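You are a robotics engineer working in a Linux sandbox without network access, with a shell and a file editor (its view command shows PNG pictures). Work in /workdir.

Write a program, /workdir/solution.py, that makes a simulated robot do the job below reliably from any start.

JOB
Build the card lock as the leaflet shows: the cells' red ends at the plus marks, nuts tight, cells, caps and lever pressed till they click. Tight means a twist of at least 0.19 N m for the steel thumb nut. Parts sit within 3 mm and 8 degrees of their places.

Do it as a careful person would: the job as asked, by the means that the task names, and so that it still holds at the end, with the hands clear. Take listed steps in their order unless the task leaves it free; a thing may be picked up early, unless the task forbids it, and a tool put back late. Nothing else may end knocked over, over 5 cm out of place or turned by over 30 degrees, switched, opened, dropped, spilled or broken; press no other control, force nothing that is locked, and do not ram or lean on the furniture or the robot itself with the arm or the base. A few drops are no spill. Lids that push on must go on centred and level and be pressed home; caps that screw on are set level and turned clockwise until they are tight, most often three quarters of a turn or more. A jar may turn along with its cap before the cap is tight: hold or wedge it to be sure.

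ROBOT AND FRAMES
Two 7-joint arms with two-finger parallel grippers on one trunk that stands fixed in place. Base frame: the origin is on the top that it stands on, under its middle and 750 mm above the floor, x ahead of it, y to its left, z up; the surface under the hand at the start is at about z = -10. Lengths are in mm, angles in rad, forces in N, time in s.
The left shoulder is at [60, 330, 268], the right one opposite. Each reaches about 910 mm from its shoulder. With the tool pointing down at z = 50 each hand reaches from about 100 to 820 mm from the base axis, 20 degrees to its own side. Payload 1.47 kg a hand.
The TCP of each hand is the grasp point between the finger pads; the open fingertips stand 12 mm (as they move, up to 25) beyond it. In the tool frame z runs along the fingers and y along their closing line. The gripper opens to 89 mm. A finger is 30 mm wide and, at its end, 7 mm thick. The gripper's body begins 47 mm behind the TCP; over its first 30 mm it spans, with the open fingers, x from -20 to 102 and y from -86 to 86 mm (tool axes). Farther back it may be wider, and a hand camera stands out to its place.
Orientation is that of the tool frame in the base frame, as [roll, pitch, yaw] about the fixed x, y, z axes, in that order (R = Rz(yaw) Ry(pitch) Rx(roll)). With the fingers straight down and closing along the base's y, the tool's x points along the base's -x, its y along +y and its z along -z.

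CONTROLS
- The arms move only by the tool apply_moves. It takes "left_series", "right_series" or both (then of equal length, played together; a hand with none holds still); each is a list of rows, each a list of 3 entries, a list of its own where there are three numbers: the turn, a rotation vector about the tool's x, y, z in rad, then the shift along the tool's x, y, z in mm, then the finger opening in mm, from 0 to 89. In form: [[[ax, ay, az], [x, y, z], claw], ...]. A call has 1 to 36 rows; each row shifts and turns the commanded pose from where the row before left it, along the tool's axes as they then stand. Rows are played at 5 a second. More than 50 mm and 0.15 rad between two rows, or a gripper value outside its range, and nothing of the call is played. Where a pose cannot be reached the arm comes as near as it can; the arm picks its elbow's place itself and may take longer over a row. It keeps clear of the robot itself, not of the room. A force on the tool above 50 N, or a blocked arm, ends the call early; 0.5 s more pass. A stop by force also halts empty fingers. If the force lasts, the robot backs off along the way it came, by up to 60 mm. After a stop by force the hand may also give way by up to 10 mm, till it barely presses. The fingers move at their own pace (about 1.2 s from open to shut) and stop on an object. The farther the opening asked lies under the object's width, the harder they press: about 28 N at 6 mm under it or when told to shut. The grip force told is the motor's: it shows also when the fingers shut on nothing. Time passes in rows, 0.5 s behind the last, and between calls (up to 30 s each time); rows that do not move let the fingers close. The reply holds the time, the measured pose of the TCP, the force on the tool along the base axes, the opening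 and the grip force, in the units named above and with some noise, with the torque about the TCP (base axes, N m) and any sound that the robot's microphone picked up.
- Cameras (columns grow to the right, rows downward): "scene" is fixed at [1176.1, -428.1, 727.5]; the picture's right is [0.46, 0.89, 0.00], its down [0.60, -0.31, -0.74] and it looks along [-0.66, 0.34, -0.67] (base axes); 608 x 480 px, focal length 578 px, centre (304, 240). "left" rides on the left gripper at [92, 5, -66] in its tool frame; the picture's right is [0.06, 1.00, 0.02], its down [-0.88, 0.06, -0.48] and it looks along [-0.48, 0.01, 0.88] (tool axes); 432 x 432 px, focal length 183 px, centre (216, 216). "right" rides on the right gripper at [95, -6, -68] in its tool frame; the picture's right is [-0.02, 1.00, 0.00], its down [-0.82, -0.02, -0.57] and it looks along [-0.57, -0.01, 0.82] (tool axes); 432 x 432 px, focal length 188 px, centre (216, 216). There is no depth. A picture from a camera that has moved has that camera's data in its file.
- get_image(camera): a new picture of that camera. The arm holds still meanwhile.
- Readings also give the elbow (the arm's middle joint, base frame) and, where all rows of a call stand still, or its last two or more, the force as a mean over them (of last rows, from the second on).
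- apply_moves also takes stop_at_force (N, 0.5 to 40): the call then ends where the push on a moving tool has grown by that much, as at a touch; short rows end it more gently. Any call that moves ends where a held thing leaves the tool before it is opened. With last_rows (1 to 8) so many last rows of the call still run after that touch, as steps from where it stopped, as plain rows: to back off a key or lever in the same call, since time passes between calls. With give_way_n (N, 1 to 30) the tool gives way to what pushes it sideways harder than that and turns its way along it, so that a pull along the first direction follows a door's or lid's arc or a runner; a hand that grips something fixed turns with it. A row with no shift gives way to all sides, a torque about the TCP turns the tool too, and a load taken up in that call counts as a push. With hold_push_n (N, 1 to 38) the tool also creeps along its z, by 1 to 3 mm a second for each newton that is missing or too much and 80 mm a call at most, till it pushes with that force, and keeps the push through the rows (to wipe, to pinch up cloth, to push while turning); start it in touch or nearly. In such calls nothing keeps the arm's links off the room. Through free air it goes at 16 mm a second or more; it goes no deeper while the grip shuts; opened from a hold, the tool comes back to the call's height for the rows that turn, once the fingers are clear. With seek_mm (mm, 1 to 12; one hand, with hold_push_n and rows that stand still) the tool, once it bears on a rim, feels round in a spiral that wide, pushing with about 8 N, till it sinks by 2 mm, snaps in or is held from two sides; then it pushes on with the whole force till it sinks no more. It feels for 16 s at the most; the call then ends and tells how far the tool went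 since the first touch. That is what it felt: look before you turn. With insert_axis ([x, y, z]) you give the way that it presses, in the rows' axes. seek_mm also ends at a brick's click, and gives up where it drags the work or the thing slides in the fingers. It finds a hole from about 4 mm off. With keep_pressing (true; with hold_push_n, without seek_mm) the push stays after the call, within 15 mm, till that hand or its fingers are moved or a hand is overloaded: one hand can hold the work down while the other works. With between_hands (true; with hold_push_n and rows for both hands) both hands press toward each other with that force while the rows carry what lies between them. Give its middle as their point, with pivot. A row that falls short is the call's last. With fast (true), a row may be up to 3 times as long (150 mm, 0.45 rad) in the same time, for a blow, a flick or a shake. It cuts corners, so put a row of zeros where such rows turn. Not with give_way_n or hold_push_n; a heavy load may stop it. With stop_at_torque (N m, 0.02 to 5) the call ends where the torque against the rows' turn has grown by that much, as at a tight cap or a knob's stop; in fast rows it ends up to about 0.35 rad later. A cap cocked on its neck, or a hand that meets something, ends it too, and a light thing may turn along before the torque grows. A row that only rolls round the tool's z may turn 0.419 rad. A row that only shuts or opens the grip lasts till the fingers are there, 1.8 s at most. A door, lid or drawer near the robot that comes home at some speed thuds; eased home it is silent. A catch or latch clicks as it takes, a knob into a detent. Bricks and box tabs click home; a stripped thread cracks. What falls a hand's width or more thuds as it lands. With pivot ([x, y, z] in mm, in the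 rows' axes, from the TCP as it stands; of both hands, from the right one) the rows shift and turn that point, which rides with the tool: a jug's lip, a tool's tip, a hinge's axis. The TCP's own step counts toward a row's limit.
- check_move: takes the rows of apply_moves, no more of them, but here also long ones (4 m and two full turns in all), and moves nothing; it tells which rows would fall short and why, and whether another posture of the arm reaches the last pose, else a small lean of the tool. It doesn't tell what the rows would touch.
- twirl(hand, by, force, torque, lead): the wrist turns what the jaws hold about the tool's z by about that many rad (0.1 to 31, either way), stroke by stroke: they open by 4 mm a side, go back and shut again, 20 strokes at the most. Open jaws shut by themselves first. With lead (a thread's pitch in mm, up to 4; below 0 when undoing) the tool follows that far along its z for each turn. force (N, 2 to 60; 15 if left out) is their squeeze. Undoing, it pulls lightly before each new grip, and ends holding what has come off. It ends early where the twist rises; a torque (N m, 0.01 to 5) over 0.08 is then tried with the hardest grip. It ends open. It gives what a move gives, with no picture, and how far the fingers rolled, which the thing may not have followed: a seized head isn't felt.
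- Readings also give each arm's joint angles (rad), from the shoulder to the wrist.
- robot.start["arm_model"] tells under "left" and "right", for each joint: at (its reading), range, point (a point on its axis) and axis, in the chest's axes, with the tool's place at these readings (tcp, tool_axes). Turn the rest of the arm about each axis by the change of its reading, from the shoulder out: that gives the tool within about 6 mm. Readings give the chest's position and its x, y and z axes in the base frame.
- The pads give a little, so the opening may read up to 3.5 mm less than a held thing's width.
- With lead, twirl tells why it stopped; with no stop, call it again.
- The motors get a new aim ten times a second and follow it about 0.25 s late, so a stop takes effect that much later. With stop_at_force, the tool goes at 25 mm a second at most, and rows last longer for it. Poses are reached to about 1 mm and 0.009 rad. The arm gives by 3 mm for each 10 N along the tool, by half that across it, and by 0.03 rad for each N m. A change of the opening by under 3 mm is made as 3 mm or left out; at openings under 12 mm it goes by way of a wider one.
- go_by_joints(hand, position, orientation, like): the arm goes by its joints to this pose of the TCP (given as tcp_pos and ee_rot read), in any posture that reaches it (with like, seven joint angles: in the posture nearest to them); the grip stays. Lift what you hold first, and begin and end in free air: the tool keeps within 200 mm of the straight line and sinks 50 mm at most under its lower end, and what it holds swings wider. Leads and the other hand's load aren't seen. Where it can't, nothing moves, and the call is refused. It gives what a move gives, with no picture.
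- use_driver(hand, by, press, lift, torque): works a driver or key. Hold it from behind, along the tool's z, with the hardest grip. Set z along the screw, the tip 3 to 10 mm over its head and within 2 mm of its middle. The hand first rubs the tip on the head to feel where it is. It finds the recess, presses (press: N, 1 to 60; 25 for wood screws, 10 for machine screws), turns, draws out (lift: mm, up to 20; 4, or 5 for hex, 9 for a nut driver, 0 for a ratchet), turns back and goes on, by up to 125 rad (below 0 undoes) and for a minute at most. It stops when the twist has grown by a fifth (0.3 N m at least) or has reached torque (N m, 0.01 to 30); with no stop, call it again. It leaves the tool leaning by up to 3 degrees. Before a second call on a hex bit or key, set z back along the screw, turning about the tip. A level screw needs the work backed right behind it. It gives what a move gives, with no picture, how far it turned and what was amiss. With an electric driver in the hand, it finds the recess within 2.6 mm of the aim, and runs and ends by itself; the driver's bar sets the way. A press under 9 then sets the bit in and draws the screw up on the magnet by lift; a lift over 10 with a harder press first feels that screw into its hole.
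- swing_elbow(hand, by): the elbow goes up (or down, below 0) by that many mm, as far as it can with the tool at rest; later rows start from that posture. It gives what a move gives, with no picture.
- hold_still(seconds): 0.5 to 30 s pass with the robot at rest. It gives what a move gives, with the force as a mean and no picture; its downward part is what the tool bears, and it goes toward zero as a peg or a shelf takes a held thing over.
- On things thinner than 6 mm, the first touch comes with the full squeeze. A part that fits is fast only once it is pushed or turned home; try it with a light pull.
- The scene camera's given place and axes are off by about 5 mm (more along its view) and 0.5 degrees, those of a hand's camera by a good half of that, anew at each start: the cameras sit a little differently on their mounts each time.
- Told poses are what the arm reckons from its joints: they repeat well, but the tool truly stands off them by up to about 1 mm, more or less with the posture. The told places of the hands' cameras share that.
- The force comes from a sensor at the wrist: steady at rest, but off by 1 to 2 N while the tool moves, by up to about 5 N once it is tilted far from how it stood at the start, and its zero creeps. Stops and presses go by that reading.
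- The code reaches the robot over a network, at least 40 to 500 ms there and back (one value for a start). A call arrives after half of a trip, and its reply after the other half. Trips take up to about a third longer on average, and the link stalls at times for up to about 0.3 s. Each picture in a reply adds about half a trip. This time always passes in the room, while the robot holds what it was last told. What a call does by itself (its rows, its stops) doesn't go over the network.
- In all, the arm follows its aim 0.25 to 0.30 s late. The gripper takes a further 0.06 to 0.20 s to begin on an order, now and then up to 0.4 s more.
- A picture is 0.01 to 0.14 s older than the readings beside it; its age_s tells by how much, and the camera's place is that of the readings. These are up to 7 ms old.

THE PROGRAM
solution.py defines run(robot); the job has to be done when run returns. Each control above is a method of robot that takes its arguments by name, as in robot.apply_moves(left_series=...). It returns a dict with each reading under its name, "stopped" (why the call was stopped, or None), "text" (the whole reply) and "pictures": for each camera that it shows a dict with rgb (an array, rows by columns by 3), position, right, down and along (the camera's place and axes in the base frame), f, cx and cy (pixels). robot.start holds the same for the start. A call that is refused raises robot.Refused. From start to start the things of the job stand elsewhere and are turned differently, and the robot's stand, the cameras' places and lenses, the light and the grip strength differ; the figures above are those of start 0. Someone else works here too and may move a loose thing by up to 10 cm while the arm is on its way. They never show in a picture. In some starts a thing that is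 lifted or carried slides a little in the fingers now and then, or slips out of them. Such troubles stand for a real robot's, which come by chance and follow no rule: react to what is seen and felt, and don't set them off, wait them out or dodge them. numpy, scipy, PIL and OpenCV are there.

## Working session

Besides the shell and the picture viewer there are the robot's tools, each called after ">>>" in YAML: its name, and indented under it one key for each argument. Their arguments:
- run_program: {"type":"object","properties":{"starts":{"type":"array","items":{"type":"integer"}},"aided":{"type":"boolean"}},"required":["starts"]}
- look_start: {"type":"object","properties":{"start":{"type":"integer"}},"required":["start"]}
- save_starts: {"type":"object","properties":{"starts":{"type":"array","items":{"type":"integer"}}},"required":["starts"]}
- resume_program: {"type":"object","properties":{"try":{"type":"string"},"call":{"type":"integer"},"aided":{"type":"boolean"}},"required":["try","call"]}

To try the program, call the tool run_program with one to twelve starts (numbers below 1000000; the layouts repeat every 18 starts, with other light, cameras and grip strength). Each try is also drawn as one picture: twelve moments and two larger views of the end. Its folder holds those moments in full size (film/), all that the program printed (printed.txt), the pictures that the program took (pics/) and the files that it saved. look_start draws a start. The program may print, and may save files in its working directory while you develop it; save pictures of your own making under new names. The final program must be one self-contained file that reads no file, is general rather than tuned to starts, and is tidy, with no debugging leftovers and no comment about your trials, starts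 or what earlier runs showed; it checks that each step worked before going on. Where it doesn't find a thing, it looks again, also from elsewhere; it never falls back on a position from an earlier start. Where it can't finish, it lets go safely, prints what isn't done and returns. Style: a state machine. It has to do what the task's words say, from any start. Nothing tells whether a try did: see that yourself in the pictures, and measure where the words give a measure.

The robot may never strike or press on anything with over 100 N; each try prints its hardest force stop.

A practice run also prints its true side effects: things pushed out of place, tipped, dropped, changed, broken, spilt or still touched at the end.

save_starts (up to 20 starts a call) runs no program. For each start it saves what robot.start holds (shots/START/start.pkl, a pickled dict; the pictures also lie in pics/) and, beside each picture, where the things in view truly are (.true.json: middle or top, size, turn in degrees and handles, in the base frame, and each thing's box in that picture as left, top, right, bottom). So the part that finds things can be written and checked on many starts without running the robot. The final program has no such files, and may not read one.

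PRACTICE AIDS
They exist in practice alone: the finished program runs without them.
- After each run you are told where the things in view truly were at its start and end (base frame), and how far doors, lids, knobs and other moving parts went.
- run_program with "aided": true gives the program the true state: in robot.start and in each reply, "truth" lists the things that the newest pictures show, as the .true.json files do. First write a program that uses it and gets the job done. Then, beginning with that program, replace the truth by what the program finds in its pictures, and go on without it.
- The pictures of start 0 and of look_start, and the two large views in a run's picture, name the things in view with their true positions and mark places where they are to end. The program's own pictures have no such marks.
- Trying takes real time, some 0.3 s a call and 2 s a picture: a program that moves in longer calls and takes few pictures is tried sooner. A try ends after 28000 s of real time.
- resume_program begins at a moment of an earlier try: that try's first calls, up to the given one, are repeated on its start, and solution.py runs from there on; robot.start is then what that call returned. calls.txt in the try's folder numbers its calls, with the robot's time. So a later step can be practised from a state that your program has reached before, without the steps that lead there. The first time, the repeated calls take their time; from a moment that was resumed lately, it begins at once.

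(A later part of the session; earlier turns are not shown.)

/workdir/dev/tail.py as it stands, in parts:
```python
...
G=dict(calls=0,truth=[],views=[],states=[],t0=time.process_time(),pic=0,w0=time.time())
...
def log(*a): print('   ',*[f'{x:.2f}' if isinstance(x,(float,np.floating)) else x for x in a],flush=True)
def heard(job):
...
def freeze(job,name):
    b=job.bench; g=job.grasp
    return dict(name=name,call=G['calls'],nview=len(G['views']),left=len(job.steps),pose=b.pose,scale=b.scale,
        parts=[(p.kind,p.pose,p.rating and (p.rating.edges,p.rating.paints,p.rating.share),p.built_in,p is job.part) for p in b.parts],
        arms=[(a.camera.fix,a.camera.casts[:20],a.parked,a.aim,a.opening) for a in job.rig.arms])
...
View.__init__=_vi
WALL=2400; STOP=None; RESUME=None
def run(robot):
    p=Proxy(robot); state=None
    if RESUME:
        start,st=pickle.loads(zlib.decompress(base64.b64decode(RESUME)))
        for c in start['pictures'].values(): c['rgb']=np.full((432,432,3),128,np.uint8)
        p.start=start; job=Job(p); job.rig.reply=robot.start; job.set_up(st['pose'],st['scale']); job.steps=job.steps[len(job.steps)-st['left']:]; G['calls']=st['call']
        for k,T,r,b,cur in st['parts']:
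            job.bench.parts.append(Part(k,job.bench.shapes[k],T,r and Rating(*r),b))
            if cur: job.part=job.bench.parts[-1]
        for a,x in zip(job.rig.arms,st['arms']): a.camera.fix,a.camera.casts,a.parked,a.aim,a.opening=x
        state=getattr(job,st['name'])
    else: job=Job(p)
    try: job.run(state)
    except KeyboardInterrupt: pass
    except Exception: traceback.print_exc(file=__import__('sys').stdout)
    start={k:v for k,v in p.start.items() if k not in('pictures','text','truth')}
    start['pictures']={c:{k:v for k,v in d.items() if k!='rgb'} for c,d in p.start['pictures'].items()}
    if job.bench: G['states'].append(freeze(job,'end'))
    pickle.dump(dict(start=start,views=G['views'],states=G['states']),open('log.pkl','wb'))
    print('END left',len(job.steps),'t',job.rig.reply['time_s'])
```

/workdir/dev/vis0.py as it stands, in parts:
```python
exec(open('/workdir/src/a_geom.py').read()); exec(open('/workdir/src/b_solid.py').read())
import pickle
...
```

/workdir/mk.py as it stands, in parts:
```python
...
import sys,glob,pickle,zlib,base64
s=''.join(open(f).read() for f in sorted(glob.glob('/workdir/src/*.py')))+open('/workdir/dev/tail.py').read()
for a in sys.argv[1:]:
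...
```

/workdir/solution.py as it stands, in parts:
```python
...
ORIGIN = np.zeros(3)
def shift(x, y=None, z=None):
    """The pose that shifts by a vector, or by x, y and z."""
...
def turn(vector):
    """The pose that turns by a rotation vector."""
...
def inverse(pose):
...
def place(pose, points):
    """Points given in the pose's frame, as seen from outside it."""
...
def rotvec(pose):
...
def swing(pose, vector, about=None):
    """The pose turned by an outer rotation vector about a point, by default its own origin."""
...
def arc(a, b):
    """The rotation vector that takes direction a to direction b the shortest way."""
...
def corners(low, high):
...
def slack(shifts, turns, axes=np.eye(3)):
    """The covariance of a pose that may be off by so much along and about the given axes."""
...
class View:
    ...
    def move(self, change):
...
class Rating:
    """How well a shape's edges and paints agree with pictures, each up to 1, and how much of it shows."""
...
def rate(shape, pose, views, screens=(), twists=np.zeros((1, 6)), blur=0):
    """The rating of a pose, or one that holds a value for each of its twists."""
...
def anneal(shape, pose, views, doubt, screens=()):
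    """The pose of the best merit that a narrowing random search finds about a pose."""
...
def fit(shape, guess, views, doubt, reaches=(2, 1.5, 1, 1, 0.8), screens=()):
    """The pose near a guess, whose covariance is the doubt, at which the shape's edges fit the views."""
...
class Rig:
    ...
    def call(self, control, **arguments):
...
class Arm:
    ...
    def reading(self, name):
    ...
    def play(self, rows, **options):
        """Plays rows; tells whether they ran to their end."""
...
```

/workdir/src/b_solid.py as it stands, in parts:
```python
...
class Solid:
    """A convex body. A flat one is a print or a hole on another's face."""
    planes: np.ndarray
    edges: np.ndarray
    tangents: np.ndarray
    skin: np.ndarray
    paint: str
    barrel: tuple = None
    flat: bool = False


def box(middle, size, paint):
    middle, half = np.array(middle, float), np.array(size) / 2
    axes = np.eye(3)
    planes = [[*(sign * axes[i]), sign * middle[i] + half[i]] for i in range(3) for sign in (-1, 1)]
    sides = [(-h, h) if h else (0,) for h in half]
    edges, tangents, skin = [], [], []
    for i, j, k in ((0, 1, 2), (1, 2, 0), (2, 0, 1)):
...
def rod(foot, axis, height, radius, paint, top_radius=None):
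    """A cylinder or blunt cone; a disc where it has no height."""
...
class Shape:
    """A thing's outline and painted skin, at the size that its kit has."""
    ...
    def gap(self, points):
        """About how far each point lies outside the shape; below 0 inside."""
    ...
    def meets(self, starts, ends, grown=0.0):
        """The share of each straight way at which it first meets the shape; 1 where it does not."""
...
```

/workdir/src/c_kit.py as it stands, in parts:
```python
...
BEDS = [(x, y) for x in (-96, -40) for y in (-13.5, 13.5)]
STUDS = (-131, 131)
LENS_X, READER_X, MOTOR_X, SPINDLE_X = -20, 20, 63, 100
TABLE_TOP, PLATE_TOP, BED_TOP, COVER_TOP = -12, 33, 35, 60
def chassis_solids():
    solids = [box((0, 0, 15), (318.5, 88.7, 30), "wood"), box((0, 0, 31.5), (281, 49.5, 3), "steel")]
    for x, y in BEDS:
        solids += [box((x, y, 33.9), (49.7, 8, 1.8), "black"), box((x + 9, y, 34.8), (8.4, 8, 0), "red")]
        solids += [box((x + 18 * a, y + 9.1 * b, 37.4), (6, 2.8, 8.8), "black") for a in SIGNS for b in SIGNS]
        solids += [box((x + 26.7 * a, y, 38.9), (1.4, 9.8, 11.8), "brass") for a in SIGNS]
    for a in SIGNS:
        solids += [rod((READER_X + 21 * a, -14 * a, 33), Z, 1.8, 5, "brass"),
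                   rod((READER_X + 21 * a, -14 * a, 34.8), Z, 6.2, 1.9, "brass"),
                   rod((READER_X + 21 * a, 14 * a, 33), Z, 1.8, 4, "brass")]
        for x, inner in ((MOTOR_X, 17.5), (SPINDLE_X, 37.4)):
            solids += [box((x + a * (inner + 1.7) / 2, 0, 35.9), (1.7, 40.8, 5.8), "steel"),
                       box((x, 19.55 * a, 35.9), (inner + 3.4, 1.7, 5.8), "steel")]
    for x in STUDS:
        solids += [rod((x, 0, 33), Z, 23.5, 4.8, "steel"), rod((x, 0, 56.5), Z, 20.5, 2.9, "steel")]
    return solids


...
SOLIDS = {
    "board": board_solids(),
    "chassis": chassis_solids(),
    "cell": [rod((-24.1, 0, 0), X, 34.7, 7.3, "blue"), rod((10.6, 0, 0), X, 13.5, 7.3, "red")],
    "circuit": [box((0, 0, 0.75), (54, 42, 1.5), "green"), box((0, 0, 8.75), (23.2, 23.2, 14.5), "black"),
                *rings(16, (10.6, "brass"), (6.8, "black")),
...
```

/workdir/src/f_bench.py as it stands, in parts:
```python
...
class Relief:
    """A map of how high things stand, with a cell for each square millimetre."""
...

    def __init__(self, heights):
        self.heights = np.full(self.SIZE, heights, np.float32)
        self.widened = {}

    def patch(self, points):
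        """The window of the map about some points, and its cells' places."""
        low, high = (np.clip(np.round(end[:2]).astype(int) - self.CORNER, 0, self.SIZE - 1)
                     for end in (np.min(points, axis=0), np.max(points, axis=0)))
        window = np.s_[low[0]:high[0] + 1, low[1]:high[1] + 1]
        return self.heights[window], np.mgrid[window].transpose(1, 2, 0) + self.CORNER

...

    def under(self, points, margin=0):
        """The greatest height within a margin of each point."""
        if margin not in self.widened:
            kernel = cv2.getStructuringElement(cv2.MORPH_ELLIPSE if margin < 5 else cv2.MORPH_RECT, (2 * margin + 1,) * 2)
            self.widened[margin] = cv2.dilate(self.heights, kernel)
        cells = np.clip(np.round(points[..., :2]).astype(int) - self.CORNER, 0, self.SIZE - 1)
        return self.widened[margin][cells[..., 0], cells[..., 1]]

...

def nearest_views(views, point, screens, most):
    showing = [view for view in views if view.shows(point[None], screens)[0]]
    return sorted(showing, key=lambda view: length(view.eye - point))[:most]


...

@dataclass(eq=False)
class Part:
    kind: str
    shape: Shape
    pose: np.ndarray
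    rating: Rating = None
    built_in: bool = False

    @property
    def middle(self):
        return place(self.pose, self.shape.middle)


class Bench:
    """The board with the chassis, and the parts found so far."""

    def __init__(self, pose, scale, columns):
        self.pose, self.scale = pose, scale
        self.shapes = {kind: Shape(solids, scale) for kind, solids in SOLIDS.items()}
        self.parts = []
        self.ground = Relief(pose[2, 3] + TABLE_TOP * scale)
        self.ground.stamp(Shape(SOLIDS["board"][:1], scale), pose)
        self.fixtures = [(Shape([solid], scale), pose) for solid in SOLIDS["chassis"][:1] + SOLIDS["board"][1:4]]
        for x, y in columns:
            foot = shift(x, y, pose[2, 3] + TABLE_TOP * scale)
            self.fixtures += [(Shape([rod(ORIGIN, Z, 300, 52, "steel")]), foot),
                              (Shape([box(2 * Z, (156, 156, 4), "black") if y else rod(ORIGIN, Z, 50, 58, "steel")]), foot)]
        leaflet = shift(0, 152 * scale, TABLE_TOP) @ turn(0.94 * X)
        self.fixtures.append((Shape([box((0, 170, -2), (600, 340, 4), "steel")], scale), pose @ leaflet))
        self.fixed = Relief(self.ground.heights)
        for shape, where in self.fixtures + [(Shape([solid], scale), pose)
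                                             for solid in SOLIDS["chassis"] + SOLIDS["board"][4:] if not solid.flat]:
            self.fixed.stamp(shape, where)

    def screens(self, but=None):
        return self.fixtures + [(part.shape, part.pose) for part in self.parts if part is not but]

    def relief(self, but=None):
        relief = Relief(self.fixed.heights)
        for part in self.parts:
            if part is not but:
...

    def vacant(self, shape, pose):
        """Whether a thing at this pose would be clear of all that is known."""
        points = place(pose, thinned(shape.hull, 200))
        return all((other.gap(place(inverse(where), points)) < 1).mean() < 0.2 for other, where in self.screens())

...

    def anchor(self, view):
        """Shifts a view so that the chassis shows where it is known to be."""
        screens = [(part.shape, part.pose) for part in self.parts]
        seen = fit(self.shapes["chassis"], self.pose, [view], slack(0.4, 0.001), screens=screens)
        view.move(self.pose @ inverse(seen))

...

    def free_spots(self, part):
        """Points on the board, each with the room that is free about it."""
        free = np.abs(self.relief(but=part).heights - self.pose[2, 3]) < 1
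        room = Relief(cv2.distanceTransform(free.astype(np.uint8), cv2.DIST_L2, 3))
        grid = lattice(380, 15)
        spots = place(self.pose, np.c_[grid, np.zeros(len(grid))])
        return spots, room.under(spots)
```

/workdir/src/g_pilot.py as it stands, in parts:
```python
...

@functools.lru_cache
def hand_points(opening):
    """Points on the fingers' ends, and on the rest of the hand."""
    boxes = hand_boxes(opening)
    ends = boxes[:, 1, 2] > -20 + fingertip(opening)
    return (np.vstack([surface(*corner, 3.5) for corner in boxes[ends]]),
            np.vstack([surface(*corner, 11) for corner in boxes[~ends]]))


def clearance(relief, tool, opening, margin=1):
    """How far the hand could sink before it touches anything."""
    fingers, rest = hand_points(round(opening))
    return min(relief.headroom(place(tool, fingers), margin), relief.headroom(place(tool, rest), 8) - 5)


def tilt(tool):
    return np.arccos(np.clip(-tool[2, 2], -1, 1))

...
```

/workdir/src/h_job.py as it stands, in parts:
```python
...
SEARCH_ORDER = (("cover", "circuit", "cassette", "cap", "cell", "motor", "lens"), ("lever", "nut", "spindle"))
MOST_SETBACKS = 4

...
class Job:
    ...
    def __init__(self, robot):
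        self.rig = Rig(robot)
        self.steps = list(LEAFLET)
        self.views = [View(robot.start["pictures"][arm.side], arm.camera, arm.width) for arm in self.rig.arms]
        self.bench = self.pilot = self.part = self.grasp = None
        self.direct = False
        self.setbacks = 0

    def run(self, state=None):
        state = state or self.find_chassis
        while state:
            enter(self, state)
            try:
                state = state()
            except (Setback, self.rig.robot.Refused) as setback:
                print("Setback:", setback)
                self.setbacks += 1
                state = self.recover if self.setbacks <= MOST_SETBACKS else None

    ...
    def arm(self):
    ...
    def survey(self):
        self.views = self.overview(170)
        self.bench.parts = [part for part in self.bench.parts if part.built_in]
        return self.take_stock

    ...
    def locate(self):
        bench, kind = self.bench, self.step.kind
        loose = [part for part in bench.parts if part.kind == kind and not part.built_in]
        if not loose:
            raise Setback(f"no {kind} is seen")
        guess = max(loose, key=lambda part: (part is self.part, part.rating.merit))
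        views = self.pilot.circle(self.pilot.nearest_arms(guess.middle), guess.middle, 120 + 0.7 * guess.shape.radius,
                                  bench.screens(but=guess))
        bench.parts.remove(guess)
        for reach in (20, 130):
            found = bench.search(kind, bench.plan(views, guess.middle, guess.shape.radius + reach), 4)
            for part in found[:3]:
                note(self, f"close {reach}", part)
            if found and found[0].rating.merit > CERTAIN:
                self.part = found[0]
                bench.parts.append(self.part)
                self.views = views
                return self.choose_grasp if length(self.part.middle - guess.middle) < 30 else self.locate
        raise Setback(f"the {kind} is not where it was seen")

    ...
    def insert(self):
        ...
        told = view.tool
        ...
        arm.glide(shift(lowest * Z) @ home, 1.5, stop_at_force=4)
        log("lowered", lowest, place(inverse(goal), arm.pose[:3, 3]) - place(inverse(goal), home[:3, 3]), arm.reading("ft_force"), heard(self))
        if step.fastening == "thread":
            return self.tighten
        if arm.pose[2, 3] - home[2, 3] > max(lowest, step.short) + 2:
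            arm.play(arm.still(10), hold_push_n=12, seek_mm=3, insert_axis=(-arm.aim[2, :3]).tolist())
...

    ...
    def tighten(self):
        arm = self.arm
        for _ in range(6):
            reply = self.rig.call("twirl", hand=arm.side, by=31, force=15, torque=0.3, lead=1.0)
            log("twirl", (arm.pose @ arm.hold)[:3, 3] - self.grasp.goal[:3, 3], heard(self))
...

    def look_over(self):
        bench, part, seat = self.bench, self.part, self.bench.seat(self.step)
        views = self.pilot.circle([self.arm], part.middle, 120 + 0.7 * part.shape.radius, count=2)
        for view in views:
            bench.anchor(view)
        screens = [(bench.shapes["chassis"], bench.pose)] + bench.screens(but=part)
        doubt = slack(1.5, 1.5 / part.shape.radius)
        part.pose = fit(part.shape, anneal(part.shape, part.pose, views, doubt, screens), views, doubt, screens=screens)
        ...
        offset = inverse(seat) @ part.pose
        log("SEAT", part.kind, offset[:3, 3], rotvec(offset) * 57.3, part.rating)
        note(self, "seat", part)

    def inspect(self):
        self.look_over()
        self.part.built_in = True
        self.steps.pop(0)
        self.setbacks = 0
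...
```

```bash
cd /workdir && python - <<'E'
s=open('src/b_solid.py').read()
s=s.replace('''    flat: bool = False

''','''    flat: bool = False

    def moved(self, pose):
        normals = self.planes[:, :3] @ pose[:3, :3].T
        barrel = self.barrel and (place(pose, self.barrel[0]), pose[:3, :3] @ self.barrel[1], *self.barrel[2:])
        return Solid(np.c_[normals, self.planes[:, 3] + normals @ pose[:3, 3]], place(pose, self.edges),
                     self.tangents @ pose[:3, :3].T, place(pose, self.skin), self.paint, barrel, self.flat)

''',1)
open('src/b_solid.py','w').write(s)

s=open('src/c_kit.py').read()
a=s.index('@dataclass(eq=False)\nclass Step')
s=s[:a]+'''@dataclass(eq=False)
class Step:
    """A part and its seat, which may be in a host part. The hand may let go so far short of the seat."""
    kind: str
    seat: tuple
    fastening: str = None
    host: str = None
    short: float = 0


LEAFLET = [*[Step("cell", (x - 0.7, y, 42.2), "click", short=6) for x, y in BEDS],
           Step("circuit", (READER_X, 0, 37.3)),
           Step("motor", (MOTOR_X, 0, PLATE_TOP)),
           Step("cassette", (SPINDLE_X, 0, PLATE_TOP)),
           Step("spindle", (SPINDLE_X, 0, 35), host="cassette"),
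           Step("cover", (0, 0, 30)),
           *[Step("nut", (x, 0, COVER_TOP), "thread") for x in STUDS],
           Step("cap", (READER_X, 0, 56.5), "click", host="cover"),
           Step("lens", (LENS_X, 0, 56.7), "click", host="cover"),
           Step("lever", (SPINDLE_X, 0, COVER_TOP), "click", host="spindle", short=12)]


'''
s=s.replace('''33), Z, 1.8, 5, "brass")''','''33), Z, 4.3, 4.5, "brass")''').replace("34.8), Z, 6.2, 1.9","37.3), Z, 4.5, 1.9").replace('''33), Z, 1.8, 4, "brass")''','''33), Z, 4.3, 4, "brass")''')
open('src/c_kit.py','w').write(s)

s=open('src/f_bench.py').read()
a=s.index('    def patch(self'); b=s.index('    def under(')
s=s[:a]+'''    def stamp(self, part):
        window, heights = footprint(part.shape, part.pose.tobytes())
        np.maximum(self.heights[window], heights, out=self.heights[window])

'''+s[b:]
s=s.replace('''def nearest_views(''','''@functools.lru_cache
def footprint(shape, pose_bytes):
    """The window of a relief that a thing covers, and its heights there."""
    pose = np.frombuffer(pose_bytes).reshape(4, 4)
    extent = place(pose, corners(shape.low, shape.high))
    low, high = (Relief.cells(end) for end in (extent.min(0), extent.max(0)))
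    window = np.s_[low[0]:high[0] + 1, low[1]:high[1] + 1]
    inward, top, depth = inverse(pose), extent[:, 2].max() + 1, np.ptp(extent[:, 2]) + 2
    heights = []
    for line in np.mgrid[window].transpose(1, 2, 0) + Relief.CORNER:
        starts = np.c_[line, np.full(len(line), top)]
        shares = shape.meets(place(inward, starts), place(inward, starts - depth * Z))
        heights.append(np.where(shares < 1, top - depth * shares, -np.inf))
    return window, np.float32(heights)


def nearest_views(''')
s=s.replace('''        cells = np.clip(np.round(points[..., :2]).astype(int) - self.CORNER, 0, self.SIZE - 1)
''','''        cells = self.cells(points)
''')
s=s.replace('''    def __init__(self, heights):
        self.heights = np.full(self.SIZE, heights, np.float32)
        self.widened = {}

    def stamp(self, part):
        window, heights = footprint(part.shape, part.pose.tobytes())
        np.maximum(self.heights[window], heights, out=self.heights[window])
''','''    def __init__(self, floor, parts=()):
        self.heights = np.full(self.SIZE, floor, np.float32)
        self.widened = {}
        for part in parts:
            window, heights = footprint(part.shape, part.pose.tobytes())
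            self.heights[window] = np.maximum(self.heights[window], heights)

    @classmethod
    def cells(cls, points):
        return np.clip(np.round(points[..., :2]).astype(int) - cls.CORNER, 0, cls.SIZE - 1)
''')
a=s.index('@dataclass(eq=False)\nclass Part'); b=s.index('    def vacant(')
s=s[:a]+'''@dataclass(eq=False)
class Part:
    kind: str
    shape: Shape
    pose: np.ndarray
    rating: Rating = None

    @property
    def middle(self):
        return place(self.pose, self.shape.middle)


class Bench:
    """The board, the lock as far as it is built, and the loose parts found so far."""

    def __init__(self, pose, scale, columns):
        self.pose, self.scale = pose, scale
        self.shapes = {kind: Shape(solids, scale) for kind, solids in SOLIDS.items()}
        self.lock = Part("chassis", self.shapes["chassis"], pose)
        self.lock_solids = list(SOLIDS["chassis"])
        self.offsets = {None: np.eye(4)}
        self.parts = []
        table = pose[2, 3] + TABLE_TOP * scale
        board, *self.fixtures = [Part("board", Shape([solid], scale), pose) for solid in SOLIDS["board"]]
        self.ground = Relief(table, [board])
        for x, y in columns:
            foot = box(2 * Z, (156, 156, 4), "black") if y else rod(ORIGIN, Z, 50, 58, "steel")
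            self.fixtures += [Part("column", Shape([solid]), shift(x, y, table))
                              for solid in (foot, rod(ORIGIN, Z, 300, 52, "steel"))]
        self.fixtures.append(Part("leaflet", Shape([box((0, 170, -2), (600, 340, 4), "steel")], scale),
                                  pose @ shift(0, 152 * scale, TABLE_TOP) @ turn(0.94 * X)))

    def things(self, but=None):
        return [part for part in (*self.fixtures, self.lock, *self.parts) if part is not but]

    def screens(self, but=None):
        """The shapes and poses of all that is bulky enough to hide something."""
        return [(part.shape, part.pose) for part in self.things(but) if part.kind != "board" or part.shape.high[2] > 5]

    def relief(self, but=None):
        return Relief(self.ground.heights, self.things(but))

'''+s[b:]
a=s.index('    def anchor('); b=s.index('    def free_spots(')
s=s[:a]+'''    def track(self, views):
        """Follows the lock, which lies loose on the board; tells whether the views show it."""
        lock, screens = self.lock, self.screens(but=self.lock)
        pose = lock.pose
        for spread in (0, 3, 8, 8):
            doubt = slack((spread + 1, spread + 1, 0.01), (1e-5, 1e-5, 0.005 * (spread + 1)))
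            pose = anneal(lock.shape, pose, views, doubt, screens) if spread else pose
            pose = fit(lock.shape, pose, views, doubt, screens=screens)
            rating = rate(lock.shape, pose, views, screens)
            log("track", spread, (inverse(lock.pose) @ pose)[:3, 3], rotvec(inverse(lock.pose) @ pose)[2] * 57.3, rating)
            if rating.edges > 0.3:
                lock.pose = pose
                return True
        return False

    def anchor(self, view):
        """Shifts a view so that the lock shows just where it is known to be."""
        lock = self.lock
        seen = fit(lock.shape, lock.pose, [view], slack(0.4, 0.001), screens=self.screens(but=lock))
        view.move(lock.pose @ inverse(seen))

    def seat(self, step):
        spot = np.multiply(step.seat, self.scale)
        return self.lock.pose @ shift(*place(self.offsets[step.host], spot + 15 * Z)[:2], spot[2])

    def build_in(self, part, step):
        """From now on the part counts as a piece of the lock."""
        pose = inverse(self.lock.pose) @ part.pose
        self.offsets[part.kind] = swing(pose, -rotvec(pose)[2] * pose[:3, 2]) @ shift(np.multiply(step.seat, -self.scale))
        self.lock_solids = [solid for solid in self.lock_solids
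                            if part.shape.gap(place(inverse(pose), solid.edges * self.scale)).max() > 1]
        pose[:3, 3] /= self.scale
        self.lock_solids += [solid.moved(pose) for solid in SOLIDS[part.kind]]
        self.lock.shape = Shape(self.lock_solids, self.scale)
        self.parts.remove(part)

'''+s[b:]
open('src/f_bench.py','w').write(s)

s=open('src/h_job.py').read()
s=s.replace("        self.bench.parts = [part for part in self.bench.parts if part.built_in]\n","        self.bench.parts.clear()\n")
s=s.replace(" and not part.built_in]","]")
s=s.replace("        self.part.built_in = True\n","        self.bench.build_in(self.part, self.step)\n")
s=s.replace('''        self.setbacks = 0
        return self.locate if''','''        self.setbacks = self.turns = 0
        return self.locate if''')
s=s.replace('''        self.setbacks = 0

''','''        self.setbacks = self.turns = 0

''')
s=s.replace("        while state:\n","        while state and self.turns < MOST_TURNS:\n            self.turns += 1\n")
s=s.replace("MOST_SETBACKS = 4","MOST_SETBACKS = 2\nMOST_TURNS = 25")
s=s.replace('''        for view in views:
            bench.anchor(view)
        screens = [(bench.shapes["chassis"], bench.pose)] + bench.screens(but=part)
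''','''        bench.track(views)
        for view in views:
            bench.anchor(view)
        screens, seat = bench.screens(but=part), bench.seat(self.step)
''').replace("bench, part, seat = self.bench, self.part, self.bench.seat(self.step)","bench, part = self.bench, self.part")
s=s.replace('''rotvec(offset) * 57.3, part.rating)''','''arc(Z, offset[:3, 2]) * 57.3, (np.arctan2(offset[1, 0], offset[0, 0]) * 57.3 + 45) % 90 - 45, part.rating)''')
s=s.replace('''arm.reading("ft_force"), heard(self))
        arm.play([[[0, 0, 0], [0, 0, -15], 0]] * 2)''','''arm.reading("ft_force"), heard(self))
            if "snap" in self.rig.reply["text"]:
                break
        arm.play([[[0, 0, 0], [0, 0, -15], 0]] * 2)''')
s=s.replace("max(lowest, step.short) + 2:","max(lowest, step.short) + 2.6:")
s=s.replace("for _ in range(6):\n            reply = self.rig.call(\"twirl\", hand=arm.side, by=31,","for _ in range(6):\n            reply = self.rig.call(\"twirl\", hand=arm.side, by=12.6,")
open('src/h_job.py','w').write(s)

s=open('dev/tail.py').read()
s=s.replace("p.built_in,p is job.part","0,p is job.part").replace("r and Rating(*r),b))","r and Rating(*r)))")
s=s.replace("pose=b.pose,scale=b.scale,","pose=b.pose,scale=b.scale,lock=b.lock.pose,built=list(G['built']),")
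s=s.replace("G=dict(","G=dict(built=[],")
s=s.replace("STOP=None;","""STOP=None
_bi=Bench.build_in
def _b(s,part,step): G['built'].append(inverse(s.lock.pose)@part.pose); _bi(s,part,step)
Bench.build_in=_b
def thaw(b,st):
    b.lock.pose=st['lock']; cur=None
    for step,T in zip(LEAFLET,st['built']): b.parts.append(Part(step.kind,b.shapes[step.kind],st['lock']@T)); b.build_in(b.parts[-1],step)
    for k,T,r,_,c in st['parts']:
        b.parts.append(Part(k,b.shapes[k],T,r and Rating(*r)))
        if c: cur=b.parts[-1]
    return cur
""").replace("\n RESUME=None","\nRESUME=None")
a=s.index("        for k,T,r,b,cur in st['parts']"); b=s.index("        for a,x in zip(job.rig.arms")
s=s[:a]+"        job.part=thaw(job.bench,st)\n"+s[b:]
open('dev/tail.py','w').write(s)
E
python mk.py && cat > dev/tsm.py <<'E'
exec(open('/workdir/solution.py').read())
B=Bench(shift(400,0,2)@turn(-1.5*Z),.96,[(60,330),(60,-330),(0,0)])
for st in LEAFLET:
    t=time.time(); p=Part(st.kind,B.shapes[st.kind],B.seat(st)@shift(.3,0,0)@turn(np.pi*Z)@turn(X*.01)); B.parts.append(p); B.build_in(p,st); t1=time.time(); r=B.relief(); t2=time.time(); r=B.relief(); r.under(ORIGIN,20)
    print(st.kind,len(B.lock_solids),len(B.lock.shape.planes),len(B.lock.shape.edges),f'{t1-t:.2f} {t2-t1:.2f} {time.time()-t2:.2f}',rotvec(B.offsets[st.kind]))
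E
OMP_NUM_THREADS=1 python dev/tsm.py
```

```text
cell 54 444 3812 0.05 0.19 0.02 [-0.01  0.    0.  ]
cell 56 480 3936 0.05 0.13 0.01 [-0.01  0.    0.  ]
cell 58 516 4060 0.05 0.13 0.01 [-0.01  0.    0.  ]
cell 60 552 4184 0.06 0.14 0.01 [-0.01  0.    0.  ]
circuit 72 600 4826 0.07 0.16 0.01 [-0.01  0.    0.  ]
motor 74 624 5042 0.08 0.16 0.01 [-0.01  0.    0.  ]
cassette 80 630 5471 0.08 0.16 0.01 [-0.01  0.    0.  ]
spindle 80 636 5621 0.09 0.16 0.01 [-0.01  0.    0.  ]
cover 10 54 1361 0.01 0.02 0.01 [-0.01  0.    0.  ]
nut 13 90 1540 0.01 0.02 0.01 [-0.01  0.    0.  ]
nut 16 126 1719 0.01 0.03 0.01 [-0.01  0.    0.  ]
cap 24 180 2327 0.02 0.04 0.01 [-0.01  0.    0.  ]
lens 27 234 2485 0.02 0.05 0.01 [-0.01  0.    0.  ]
lever 30 270 2686 0.03 0.09 0.01 [-0.01  0.    0.  ]
```

>>> run_program:
  starts: [17,6,7,8]
  aided: true

```text
start 17: the program ran to its end; ended at 1326 s after 571 calls; force stops 0; side effects: none; picture: runs/014_start17/film.png
truly, at the start (base frame, mm): spring cassette middle [389.0, -228.0, 10.0], turned 41.0 degrees; square spindle middle [420.0, -335.0, 27.0], turned -24.0 degrees; clutch motor middle [498.0, 3.0, 13.0], turned -63.0 degrees; reader circuit middle [315.0, -316.0, 10.0], turned 30.0 degrees; bronze lock cover middle [190.0, -69.0, 15.0], turned -85.0 degrees; lock cell middle [525.0, 236.0, 9.0], turned 90.0 degrees; lock cell middle [498.0, 162.0, 9.0], turned -95.0 degrees; lock cell middle [465.0, 239.0, 9.0], turned 83.0 degrees; lock cell middle [441.0, 168.0, 9.0], turned 82.0 degrees; steel thumb nut middle [431.0, 294.0, 10.0], turned -9.0 degrees; steel thumb nut middle [370.0, 208.0, 10.0], turned 106.0 degrees; round reader cap middle [305.0, 332.0, -3.0], turned 125.0 degrees;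 green signal lens middle [332.0, 227.0, 9.0], turned 63.0 degrees; door lever middle [255.0, -274.0, 25.0], turned -5.0 degrees; lock chassis middle [408.0, -38.0, 40.0], turned -95.0 degrees; card lock leaflet middle [656.0, -58.0, 124.0], turned -99.0 degrees
truly, at the end (base frame, mm): spring cassette middle [381.0, -135.0, 45.0], turned -101.0 degrees; square spindle middle [378.0, -134.0, 59.0], turned 79.0 degrees; bronze lock cover middle [394.0, -39.0, 46.0], turned -101.0 degrees; steel thumb nut middle [370.0, -164.0, 69.0], turned 143.0 degrees; steel thumb nut middle [418.0, 85.0, 68.0], turned -24.0 degrees; round reader cap middle [390.0, -58.0, 64.0], turned -155.0 degrees; green signal lens middle [398.0, -20.0, 64.0], turned 142.0 degrees; door lever middle [292.0, -54.0, 13.0], turned 53.0 degrees
err [0.  0.4 1.8] tilt 0 yaw 142.0
    touch [-0.42  0.07  1.9 ] [-0.6 -0.4  0.7] stopped in row 8 (right hand)
    SOUND 519 apply_moves snap
    push [-0.32  0.57  0.3 ] [-6.5 -5.5 14.9] heard: snap
[520 t1213 cpu115 v144] inspect lens
    track 0 [-0.14  0.21 -0.  ] 0.04 <m0.39 e0.48 p0.84 s0.59>
    SEAT lens [ 0.11 -0.09  1.48] [ 0.    0.14 -0.  ] 20.90 <m0.58 e0.58 p0.79 s1.00>
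    seat lens [397.8 -19.6  65.5] z [-0. -0.  1.] <m0.58 e0.58 p0.79 s1.00> err [0.8 0.4 1.5] tilt 0 yaw 142.0
[525 t1228 cpu115 v146] locate lever
    close 20 lever [ 254.9 -273.    24.5] z [0.01 0.01 1.  ] <m0.48 e0.48 p0.98 s0.96> err [-0.1  1.  -0.5] tilt 0 yaw -5.0
    close 20 lever [ 213.3 -286.3   10.9] z [ 0.95 -0.27 -0.16] <m0.15 e0.15 p0.71 s1.04> err [-41.7 -12.3 -14.1] tilt 0 yaw -5.0
    close 20 lever [ 252.6 -274.1   13.2] z [ 0.96 -0.25 -0.16] <m0.15 e0.15 p0.78 s0.90> err [ -2.4  -0.1 -11.8] tilt 0 yaw -5.0
[532 t1244 cpu118 v149] choose_grasp lever
    grasp True left 0.24 tilt 0.01 [ 0.  0. 29.] 41.20 33.20
[535 t1254 cpu118 v149] pick lever
    pregrasp [0.14 0.11 0.01] <m0.48 e0.48 p0.96 s0.95> <m0.48 e0.48 p0.96 s0.95>
    width 23.20 23.20 27.5 [ 0.5  0.3 -0.6]
    hold [ 0.39 -0.11  0.19] [-0.27  1.14  0.36] <m0.45 e0.51 p0.96 s0.71>
[541 t1261 cpu119 v151] insert lever
    hold [ 0.01  0.13 -0.34] [-0.59  0.35  0.02] <m0.37 e0.41 p0.91 s0.71>
    anchor [-0.18 -0.18  0.17] [-0.03 -0.   -0.01] aim err [0.82 0.13 0.32]
    lowered -1.00 [ 0.79  0.91 22.79] [0.3 0.4 0.2] stopped in row 6 (left hand)
    sought [ 2.18  0.56 21.79] the left tool went since the first touch: [-0.4, -1.1, -0.8]
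[550 t1290 cpu119 v152] press lever
    track 0 [ 0.27 -0.21 -0.  ] -0.07 <m0.43 e0.47 p0.84 s0.79>
    SEAT lever [ 2.99 -0.19 22.99] [ 0.73 -0.94  0.  ] -1.03 <m-0.07 e0.05 p0.30 s0.94>
    seat lever [ 329.8 -127.   104.8] z [-0.01  0.02  1.  ] <m-0.07 e0.05 p0.30 s0.94> err [ 37.8 -73.   91.8] tilt 90 yaw 53.0
    touch [ 0.72 -0.08 -2.83] [ 0.3  0.1 -0.6] 
    push [  1.92  -3.38 -20.13] [-1.4  1.6 15.4] 
    push [  2.22  -4.48 -20.23] [-4.1  4.4 25. ] 
    push [  2.62  -5.18 -20.13] [-8.3 10.6 38.6] 
[564 t1315 cpu120 v154] inspect lever
    track 0 [ 0.11  0.25 -0.  ] 0.00 <m0.44 e0.48 p0.83 s0.82>
    SEAT lever [ 1.13  3.08 18.99] [ 0.06 -1.63  0.  ] -2.58 <m-0.09 e0.03 p0.30 s0.93>
    seat lever [ 334.1 -124.5  101.3] z [0.   0.03 1.  ] <m-0.09 e0.03 p0.30 s0.93> err [ 42.1 -70.5  88.3] tilt 90 yaw 53.0
[570 t1321 cpu120 v156] finish 
END left 0 t 1325.6

start 6: the program ran to its end; ended at 1485 s after 632 calls; force stops 0; side effects: none; picture: runs/014_start6/film.png
truly, at the start (base frame, mm): spring cassette middle [281.0, 323.0, 10.0], turned 74.0 degrees; square spindle middle [406.0, -284.0, 28.0], turned -121.0 degrees; clutch motor middle [468.0, -72.0, 13.0], turned 99.0 degrees; reader circuit middle [283.0, -334.0, 10.0], turned -33.0 degrees; bronze lock cover middle [255.0, 14.0, 17.0], turned -110.0 degrees; lock cell middle [469.0, 289.0, 9.0], turned 70.0 degrees; lock cell middle [457.0, 190.0, 9.0], turned -90.0 degrees; lock cell middle [428.0, 281.0, 9.0], turned 84.0 degrees; lock cell middle [395.0, 191.0, 9.0], turned -102.0 degrees; steel thumb nut middle [387.0, 328.0, 10.0], turned -16.0 degrees; steel thumb nut middle [330.0, 242.0, 10.0], turned -125.0 degrees; round reader cap middle [472.0, -184.0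, 9.0], turned 102.0 degrees; green signal lens middle [147.0, -46.0, -2.0], turned -79.0 degrees; door lever middle [245.0, -258.0, 13.0], turned -33.0 degrees; lock chassis middle [382.0, -9.0, 40.0], turned -96.0 degrees; card lock board middle [339.0, -4.0, 10.0], turned -96.0 degrees
truly, at the end (base frame, mm): square spindle middle [451.0, -58.0, 6.0], turned 172.0 degrees; bronze lock cover middle [376.0, 12.0, 46.0], turned -95.0 degrees; steel thumb nut middle [388.0, 139.0, 68.0], turned -39.0 degrees; steel thumb nut middle [365.0, -116.0, 68.0], turned -108.0 degrees; round reader cap middle [375.0, -8.0, 65.0], turned -62.0 degrees; green signal lens middle [378.0, 31.0, 65.0], turned -12.0 degrees; door lever middle [244.0, -252.0, 13.0], turned -32.0 degrees; card lock board middle [334.0, 4.0, 10.0], turned -96.0 degrees; lock chassis middle [376.0, 11.0, 40.0], turned -95.0 degrees; card lock leaflet middle [633.0, 18.0, 116.0], turned -96.0 degrees
 e0.59 p0.85 s0.97> err [0.5 0.5 0.9] tilt 0 yaw -12.0
[559 t1320 cpu120 v153] locate lever
    close 20 lever [ 243.8 -251.8   13.6] z [-0.54 -0.84  0.  ] <m0.51 e0.51 p0.90 s0.99> err [-0.2  0.2  0.6] tilt 90 yaw -32.0
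    close 20 lever [ 233.8 -260.7   24.8] z [-0.  0. -1.] <m0.24 e0.26 p0.61 s1.06> err [-10.2  -8.7  11.8] tilt 90 yaw -32.0
    close 20 lever [ 245.1 -252.7   13.4] z [-0.53 -0.85 -0.01] <m0.20 e0.24 p0.55 s0.96> err [ 1.1 -0.7  0.4] tilt 90 yaw -32.0
[566 t1332 cpu123 v156] choose_grasp lever
    [ 325.45 -243.61    2.52] [5.95  inf  inf 5.56 7.36  inf  inf  inf 7.22 6.67 6.19 6.15  inf  inf  inf  inf  inf  inf  inf  inf  inf  inf  inf  inf]
Setback: no grasp on the lever
[566 t1332 cpu127 v156] recover lever
[567 t1340 cpu127 v156] survey lever
[592 t1384 cpu128 v168] take_stock lever
    found lever [ 243.5 -251.4   14.3] z [-0.54 -0.84 -0.  ] <m0.48 e0.57 p0.93 s0.64> err [-0.5  0.6  1.3] tilt 90 yaw -32.0
[592 t1384 cpu138 v168] locate lever
    close 20 lever [ 243.6 -251.9   13.7] z [-0.54 -0.84  0.  ] <m0.52 e0.53 p0.90 s0.96> err [-0.4  0.1  0.7] tilt 90 yaw -32.0
    close 20 lever [ 245.1 -252.8   13.5] z [-0.53 -0.85 -0.01] <m0.20 e0.25 p0.54 s0.94> err [ 1.1 -0.8  0.5] tilt 90 yaw -32.0
    close 20 lever [ 235.2 -261.3   24.7] z [-0.  0. -1.] <m0.14 e0.19 p0.54 s1.00> err [-8.8 -9.3 11.7] tilt 90 yaw -32.0
[599 t1408 cpu141 v171] choose_grasp lever
    [ 325.45 -243.61    2.52] [5.95  inf  inf 5.56 7.36  inf  inf  inf 7.22 6.67 6.19 6.15  inf  inf  inf  inf  inf  inf  inf  inf  inf  inf  inf  inf]
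Setback: no grasp on the lever
[599 t1408 cpu145 v171] recover lever
[600 t1416 cpu145 v171] survey lever
[625 t1460 cpu146 v183] take_stock lever
    found lever [ 243.5 -251.6   14.2] z [-0.53 -0.85  0.  ] <m0.49 e0.58 p0.94 s0.63> err [-0.5  0.4  1.2] tilt 90 yaw -32.0
[625 t1460 cpu156 v183] locate lever
    close 20 lever [ 243.7 -252.1   13.9] z [-0.54 -0.84 -0.01] <m0.50 e0.50 p0.90 s0.96> err [-0.3 -0.1  0.9] tilt 90 yaw -32.0
    close 20 lever [ 235.5 -261.8   24.8] z [-0.01  0.   -1.  ] <m0.17 e0.21 p0.54 s1.00> err [-8.5 -9.8 11.8] tilt 90 yaw -32.0
    close 20 lever [ 234.6 -261.2   13.4] z [ 0.72  0.7  -0.  ] <m0.15 e0.17 p0.64 s0.98> err [-9.4 -9.2  0.4] tilt 90 yaw -32.0
[632 t1485 cpu159 v186] choose_grasp lever
    [ 325.45 -243.61    2.52] [5.95  inf  inf 5.56 7.36  inf  inf  inf 7.22 6.67 6.19 6.15  inf  inf  inf  inf  inf  inf  inf  inf  inf  inf  inf  inf]
Setback: no grasp on the lever
END left 1 t 1484.8

start 7: the program ran to its end; ended at 1266 s after 638 calls; force stops 0; side effects: none; picture: runs/014_start7/film.png
truly, at the start (base frame, mm): spring cassette middle [523.0, -185.0, 13.0], turned 166.0 degrees; square spindle middle [474.0, -326.0, 31.0], turned -95.0 degrees; clutch motor middle [341.0, -177.0, 16.0], turned -7.0 degrees; reader circuit middle [343.0, -306.0, 13.0], turned 135.0 degrees; bronze lock cover middle [193.0, -21.0, 15.0], turned 92.0 degrees; lock cell middle [469.0, 255.0, 12.0], turned 79.0 degrees; lock cell middle [479.0, 140.0, 12.0], turned -67.0 degrees; lock cell middle [434.0, 267.0, 12.0], turned 89.0 degrees; lock cell middle [432.0, 178.0, 12.0], turned 100.0 degrees; steel thumb nut middle [352.0, 183.0, 13.0], turned 138.0 degrees; steel thumb nut middle [392.0, 145.0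, 13.0], turned 122.0 degrees; round reader cap middle [272.0, 245.0, 12.0], turned -92.0 degrees; green signal lens middle [327.0, 146.0, 12.0], turned 38.0 degrees; door lever middle [213.0, -242.0, 14.0], turned 165.0 degrees; lock chassis middle [423.0, -45.0, 43.0], turned -89.0 degrees; card lock board middle [379.0, -46.0, 13.0], turned -89.0 degrees
truly, at the end (base frame, mm): square spindle middle [408.0, -161.0, 63.0], turned 176.0 degrees; reader circuit middle [425.0, -82.0, 60.0], turned -94.0 degrees; bronze lock cover middle [415.0, -65.0, 59.0], turned -94.0 degrees; steel thumb nut middle [414.0, -175.0, 87.0], turned -60.0 degrees; steel thumb nut middle [423.0, 63.0, 75.0], turned -91.0 degrees; round reader cap middle [302.0, 13.0, 12.0], turned 21.0 degrees; green signal lens middle [326.0, 140.0, 12.0], turned 38.0 degrees; door lever middle [210.0, -248.0, 14.0], turned 165.0 degrees; card lock board middle [376.0, -54.0, 13.0], turned -89.0 degrees; lock chassis middle [414.0, -65.0, 43.0], turned -94.0 degrees; card lock leaflet middle [670.0, -52.0, 124.0], turned -92.0 degrees
lt 0.01 [0.   0.   0.92] 56.85 48.85
[574 t1141 cpu253 v164] pick cap
    pregrasp [ 0.37 -0.13  0.03] <m0.55 e0.55 p0.71 s0.99> <m0.57 e0.58 p0.72 s0.99>
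    width 38.70 38.85 27.6 [-1.3  1.   0.6]
    hold [0.27 0.35 0.28] [-0.06  0.42  0.  ] <m0.43 e0.57 p0.43 s0.72>
[580 t1148 cpu253 v166] set_down cap
    hold [-0.04 -0.02 -0.09] [ 0.48 -0.5  -0.  ] <m0.41 e0.53 p0.48 s0.72>
[587 t1155 cpu253 v167] locate cap
    close 20 cap [301.7  12.8  12.5] z [-0.  0.  1.] <m0.58 e0.58 p0.75 s0.99> err [-0.3 -0.2  0.5] tilt 0 yaw 21.0
    close 20 cap [301.7  12.8  12.9] z [-0.    0.01 -1.  ] <m0.41 e0.59 p0.57 s0.49> err [-0.3 -0.2  0.9] tilt 0 yaw 21.0
    close 20 cap [333.5  12.9  12.5] z [-0.02 -0.01  1.  ] <m-0.14 e0.03 p0.15 s0.99> err [31.5 -0.1  0.5] tilt 0 yaw 21.0
[594 t1164 cpu254 v170] choose_grasp cap
    grasp False right 0.49 tilt 0.00 [0.   0.   0.92] 56.85 48.85
[596 t1192 cpu279 v170] pick cap
    pregrasp [ 0.03  0.1  -0.01] <m0.52 e0.52 p0.71 s0.99> <m0.52 e0.52 p0.71 s0.99>
    width 38.70 38.85 27.7 [-1.4  0.7  1.1]
    hold [0.14 0.13 0.26] [-0.16 -0.    0.  ] <m0.48 e0.60 p0.50 s0.72>
[602 t1199 cpu279 v172] set_down cap
    hold [ 0.01 -0.05 -0.04] [ 0.21 -0.06 -0.  ] <m0.41 e0.54 p0.46 s0.72>
[609 t1206 cpu279 v173] locate cap
    close 20 cap [301.9  12.8  12.5] z [-0. -0.  1.] <m0.56 e0.57 p0.76 s0.99> err [-0.1 -0.2  0.5] tilt 0 yaw 20.0
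    close 20 cap [301.8  12.7  12.9] z [ 0.    0.01 -1.  ] <m0.40 e0.57 p0.58 s0.49> err [-0.2 -0.3  0.9] tilt 0 yaw 20.0
    close 20 cap [317.6  41.9  12.3] z [-0.01 -0.    1.  ] <m-0.13 e0.03 p0.17 s0.99> err [15.6 28.9  0.3] tilt 0 yaw 20.0
[616 t1215 cpu280 v176] choose_grasp cap
    grasp False right 0.48 tilt 0.00 [0.   0.   0.42] 56.85 48.85
[618 t1243 cpu305 v176] pick cap
    pregrasp [ 0.34  0.04 -0.04] <m0.50 e0.50 p0.69 s0.99> <m0.52 e0.52 p0.70 s0.99>
    width 38.70 38.85 26.7 [-1.   0.8  0.8]
    hold [ 0.07 -0.15  0.09] [-0.24 -0.42  0.  ] <m0.49 e0.61 p0.51 s0.72>
[624 t1251 cpu305 v178] set_down cap
    hold [ 0.01 -0.07  0.03] [0.33 0.15 0.  ] <m0.41 e0.53 p0.48 s0.72>
[631 t1258 cpu305 v179] locate cap
    close 20 cap [301.6  12.9  12.7] z [-0.    0.01  1.  ] <m0.57 e0.57 p0.76 s0.99> err [-0.4 -0.1  0.7] tilt 0 yaw 21.0
    close 20 cap [301.6  12.8  13.1] z [-0. -0. -1.] <m0.41 e0.58 p0.57 s0.49> err [-0.4 -0.2  1.1] tilt 0 yaw 21.0
    close 20 cap [305.3 -22.3  12.8] z [-0.   -0.01  1.  ] <m-0.13 e0.03 p0.17 s0.96> err [  3.3 -35.3   0.8] tilt 0 yaw 21.0
END left 3 t 1266.3

start 8: the program ran to its end; ended at 907 s after 498 calls; force stops 0; side effects: lk nut0 was dropped, not set down; picture: runs/014_start8/film.png
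truly, at the start (base frame, mm): spring cassette middle [385.0, -224.0, 13.0], turned 105.0 degrees; square spindle middle [473.0, -277.0, 30.0], turned 4.0 degrees; clutch motor middle [364.0, -181.0, 15.0], turned 63.0 degrees; reader circuit middle [317.0, -281.0, 13.0], turned 20.0 degrees; bronze lock cover middle [288.0, 99.0, 19.0], turned -90.0 degrees; lock cell middle [485.0, 267.0, 12.0], turned 84.0 degrees; lock cell middle [482.0, 180.0, 12.0], turned -91.0 degrees; lock cell middle [454.0, 289.0, 12.0], turned 76.0 degrees; lock cell middle [443.0, 195.0, 12.0], turned 86.0 degrees; steel thumb nut middle [383.0, 234.0, 12.0], turned 86.0 degrees; steel thumb nut middle [360.0, 207.0, 12.0], turned 92.0 degrees; round reader cap middle [260.0, 370.0, 1.0], turned -22.0 degrees; green signal lens middle [194.0, 12.0, 1.0], turned 69.0 degrees; door lever middle [192.0, -261.0, 10.0], turned 123.0 degrees; lock chassis middle [416.0, -5.0, 41.0], turned -94.0 degrees; card lock board middle [374.0, -2.0, 12.0], turned -94.0 degrees
truly, at the end (base frame, mm): square spindle middle [409.0, -99.0, 61.0], turned 175.0 degrees; bronze lock cover middle [417.0, -4.0, 48.0], turned -94.0 degrees; steel thumb nut middle [375.0, 173.0, 12.0], turned -110.0 degrees; round reader cap middle [260.0, 370.0, 1.0], turned -22.0 degrees; green signal lens middle [194.0, 12.0, 1.0], turned 69.0 degrees; door lever middle [192.0, -261.0, 10.0], turned 123.0 degrees; card lock board middle [374.0, -2.0, 12.0], turned -94.0 degrees; lock chassis middle [416.0, -5.0, 41.0], turned -94.0 degrees; card lock leaflet middle [658.0, 13.0, 118.0], turned -94.0 degrees
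.85 s0.99> <m0.35 e0.35 p0.83 s0.99>
    width 23.20 24.25 28.9 [-0.2  0.5  0.1]
    hold [ 0.09 -0.17 -0.04] [-0.17 -1.3   0.  ] <m0.44 e0.56 p0.87 s0.54>
[426 t775 cpu105 v119] insert nut
    SOUND 428 go_by_joints thud
Setback: the right hand was stopped: stopped (right hand): the held thing left the tool; the commanded pose is now the measured one
[428 t779 cpu105 v119] recover nut
[430 t781 cpu105 v119] survey nut
[456 t812 cpu106 v131] take_stock nut
    found cap [261.2 370.3  -0.1] z [0. 0. 1.] <m0.61 e0.61 p0.84 s0.96> err [ 1.2  0.3 -1.1] tilt 0 yaw -22.0
    found lens [194.   12.    0.1] z [-0. -0.  1.] <m0.49 e0.50 p0.86 s0.97> err [-0.  -0.  -0.9] tilt 0 yaw 69.0
    found lever [ 181.4 -269.4   20.4] z [ 0.11  0.03 -0.99] <m0.35 e0.34 p0.83 s1.04> err [-10.6  -8.4  10.4] tilt 90 yaw 123.0
    found nut [375.9 173.2  11.8] z [-0.   -0.01 -1.  ] <m0.52 e0.49 p0.86 s1.46> err [ 0.9  0.2 -0.2] tilt 180 yaw -110.0
[456 t812 cpu124 v131] locate nut
    close 20 nut [375.6 173.   11.9] z [-0.01  0.   -1.  ] <m0.49 e0.46 p0.90 s1.46> err [ 0.6  0.  -0.1] tilt 180 yaw -110.0
    close 20 nut [374.9 173.7  10.8] z [ 0.   -0.01  1.  ] <m0.26 e0.25 p0.87 s0.99> err [-0.1  0.7 -1.2] tilt 180 yaw -110.0
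    close 20 nut [373.  176.   14.3] z [ 0.56 -0.37  0.74] <m0.21 e0.20 p0.77 s1.09> err [-2.   3.   2.3] tilt 180 yaw -110.0
[464 t842 cpu125 v134] choose_grasp nut
Setback: no grasp on the nut
[464 t842 cpu125 v134] recover nut
[465 t845 cpu125 v134] survey nut
[490 t876 cpu126 v146] take_stock nut
    found cap [261.3 370.3  -0. ] z [-0.  0.  1.] <m0.58 e0.59 p0.84 s0.94> err [ 1.3  0.3 -1. ] tilt 0 yaw -22.0
    found lens [194.1  12.4   0.6] z [-0.01 -0.01  1.  ] <m0.52 e0.53 p0.83 s0.97> err [ 0.1  0.4 -0.4] tilt 0 yaw 69.0
    found lever [ 177.9 -265.5   22.6] z [ 0.2  -0.05 -0.98] <m0.30 e0.29 p0.85 s1.05> err [-14.1  -4.5  12.6] tilt 90 yaw 123.0
    found nut [375.6 173.3  12.1] z [-0.  0. -1.] <m0.47 e0.45 p0.86 s1.46> err [0.6 0.3 0.1] tilt 180 yaw -110.0
[490 t876 cpu144 v146] locate nut
    close 20 nut [375.8 173.1  11.8] z [ 0.   -0.01 -1.  ] <m0.46 e0.44 p0.90 s1.46> err [ 0.8  0.1 -0.2] tilt 180 yaw -110.0
    close 20 nut [376.5 172.6  10.7] z [-0.01  0.01  1.  ] <m0.25 e0.24 p0.85 s0.98> err [ 1.5 -0.4 -1.3] tilt 180 yaw -110.0
    close 20 nut [373.1 170.   14. ] z [0.42 0.53 0.74] <m0.21 e0.21 p0.75 s1.02> err [-1.9 -3.   2. ] tilt 180 yaw -110.0
[498 t907 cpu145 v149] choose_grasp nut
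Setback: no grasp on the nut
END left 4 t 906.7
```

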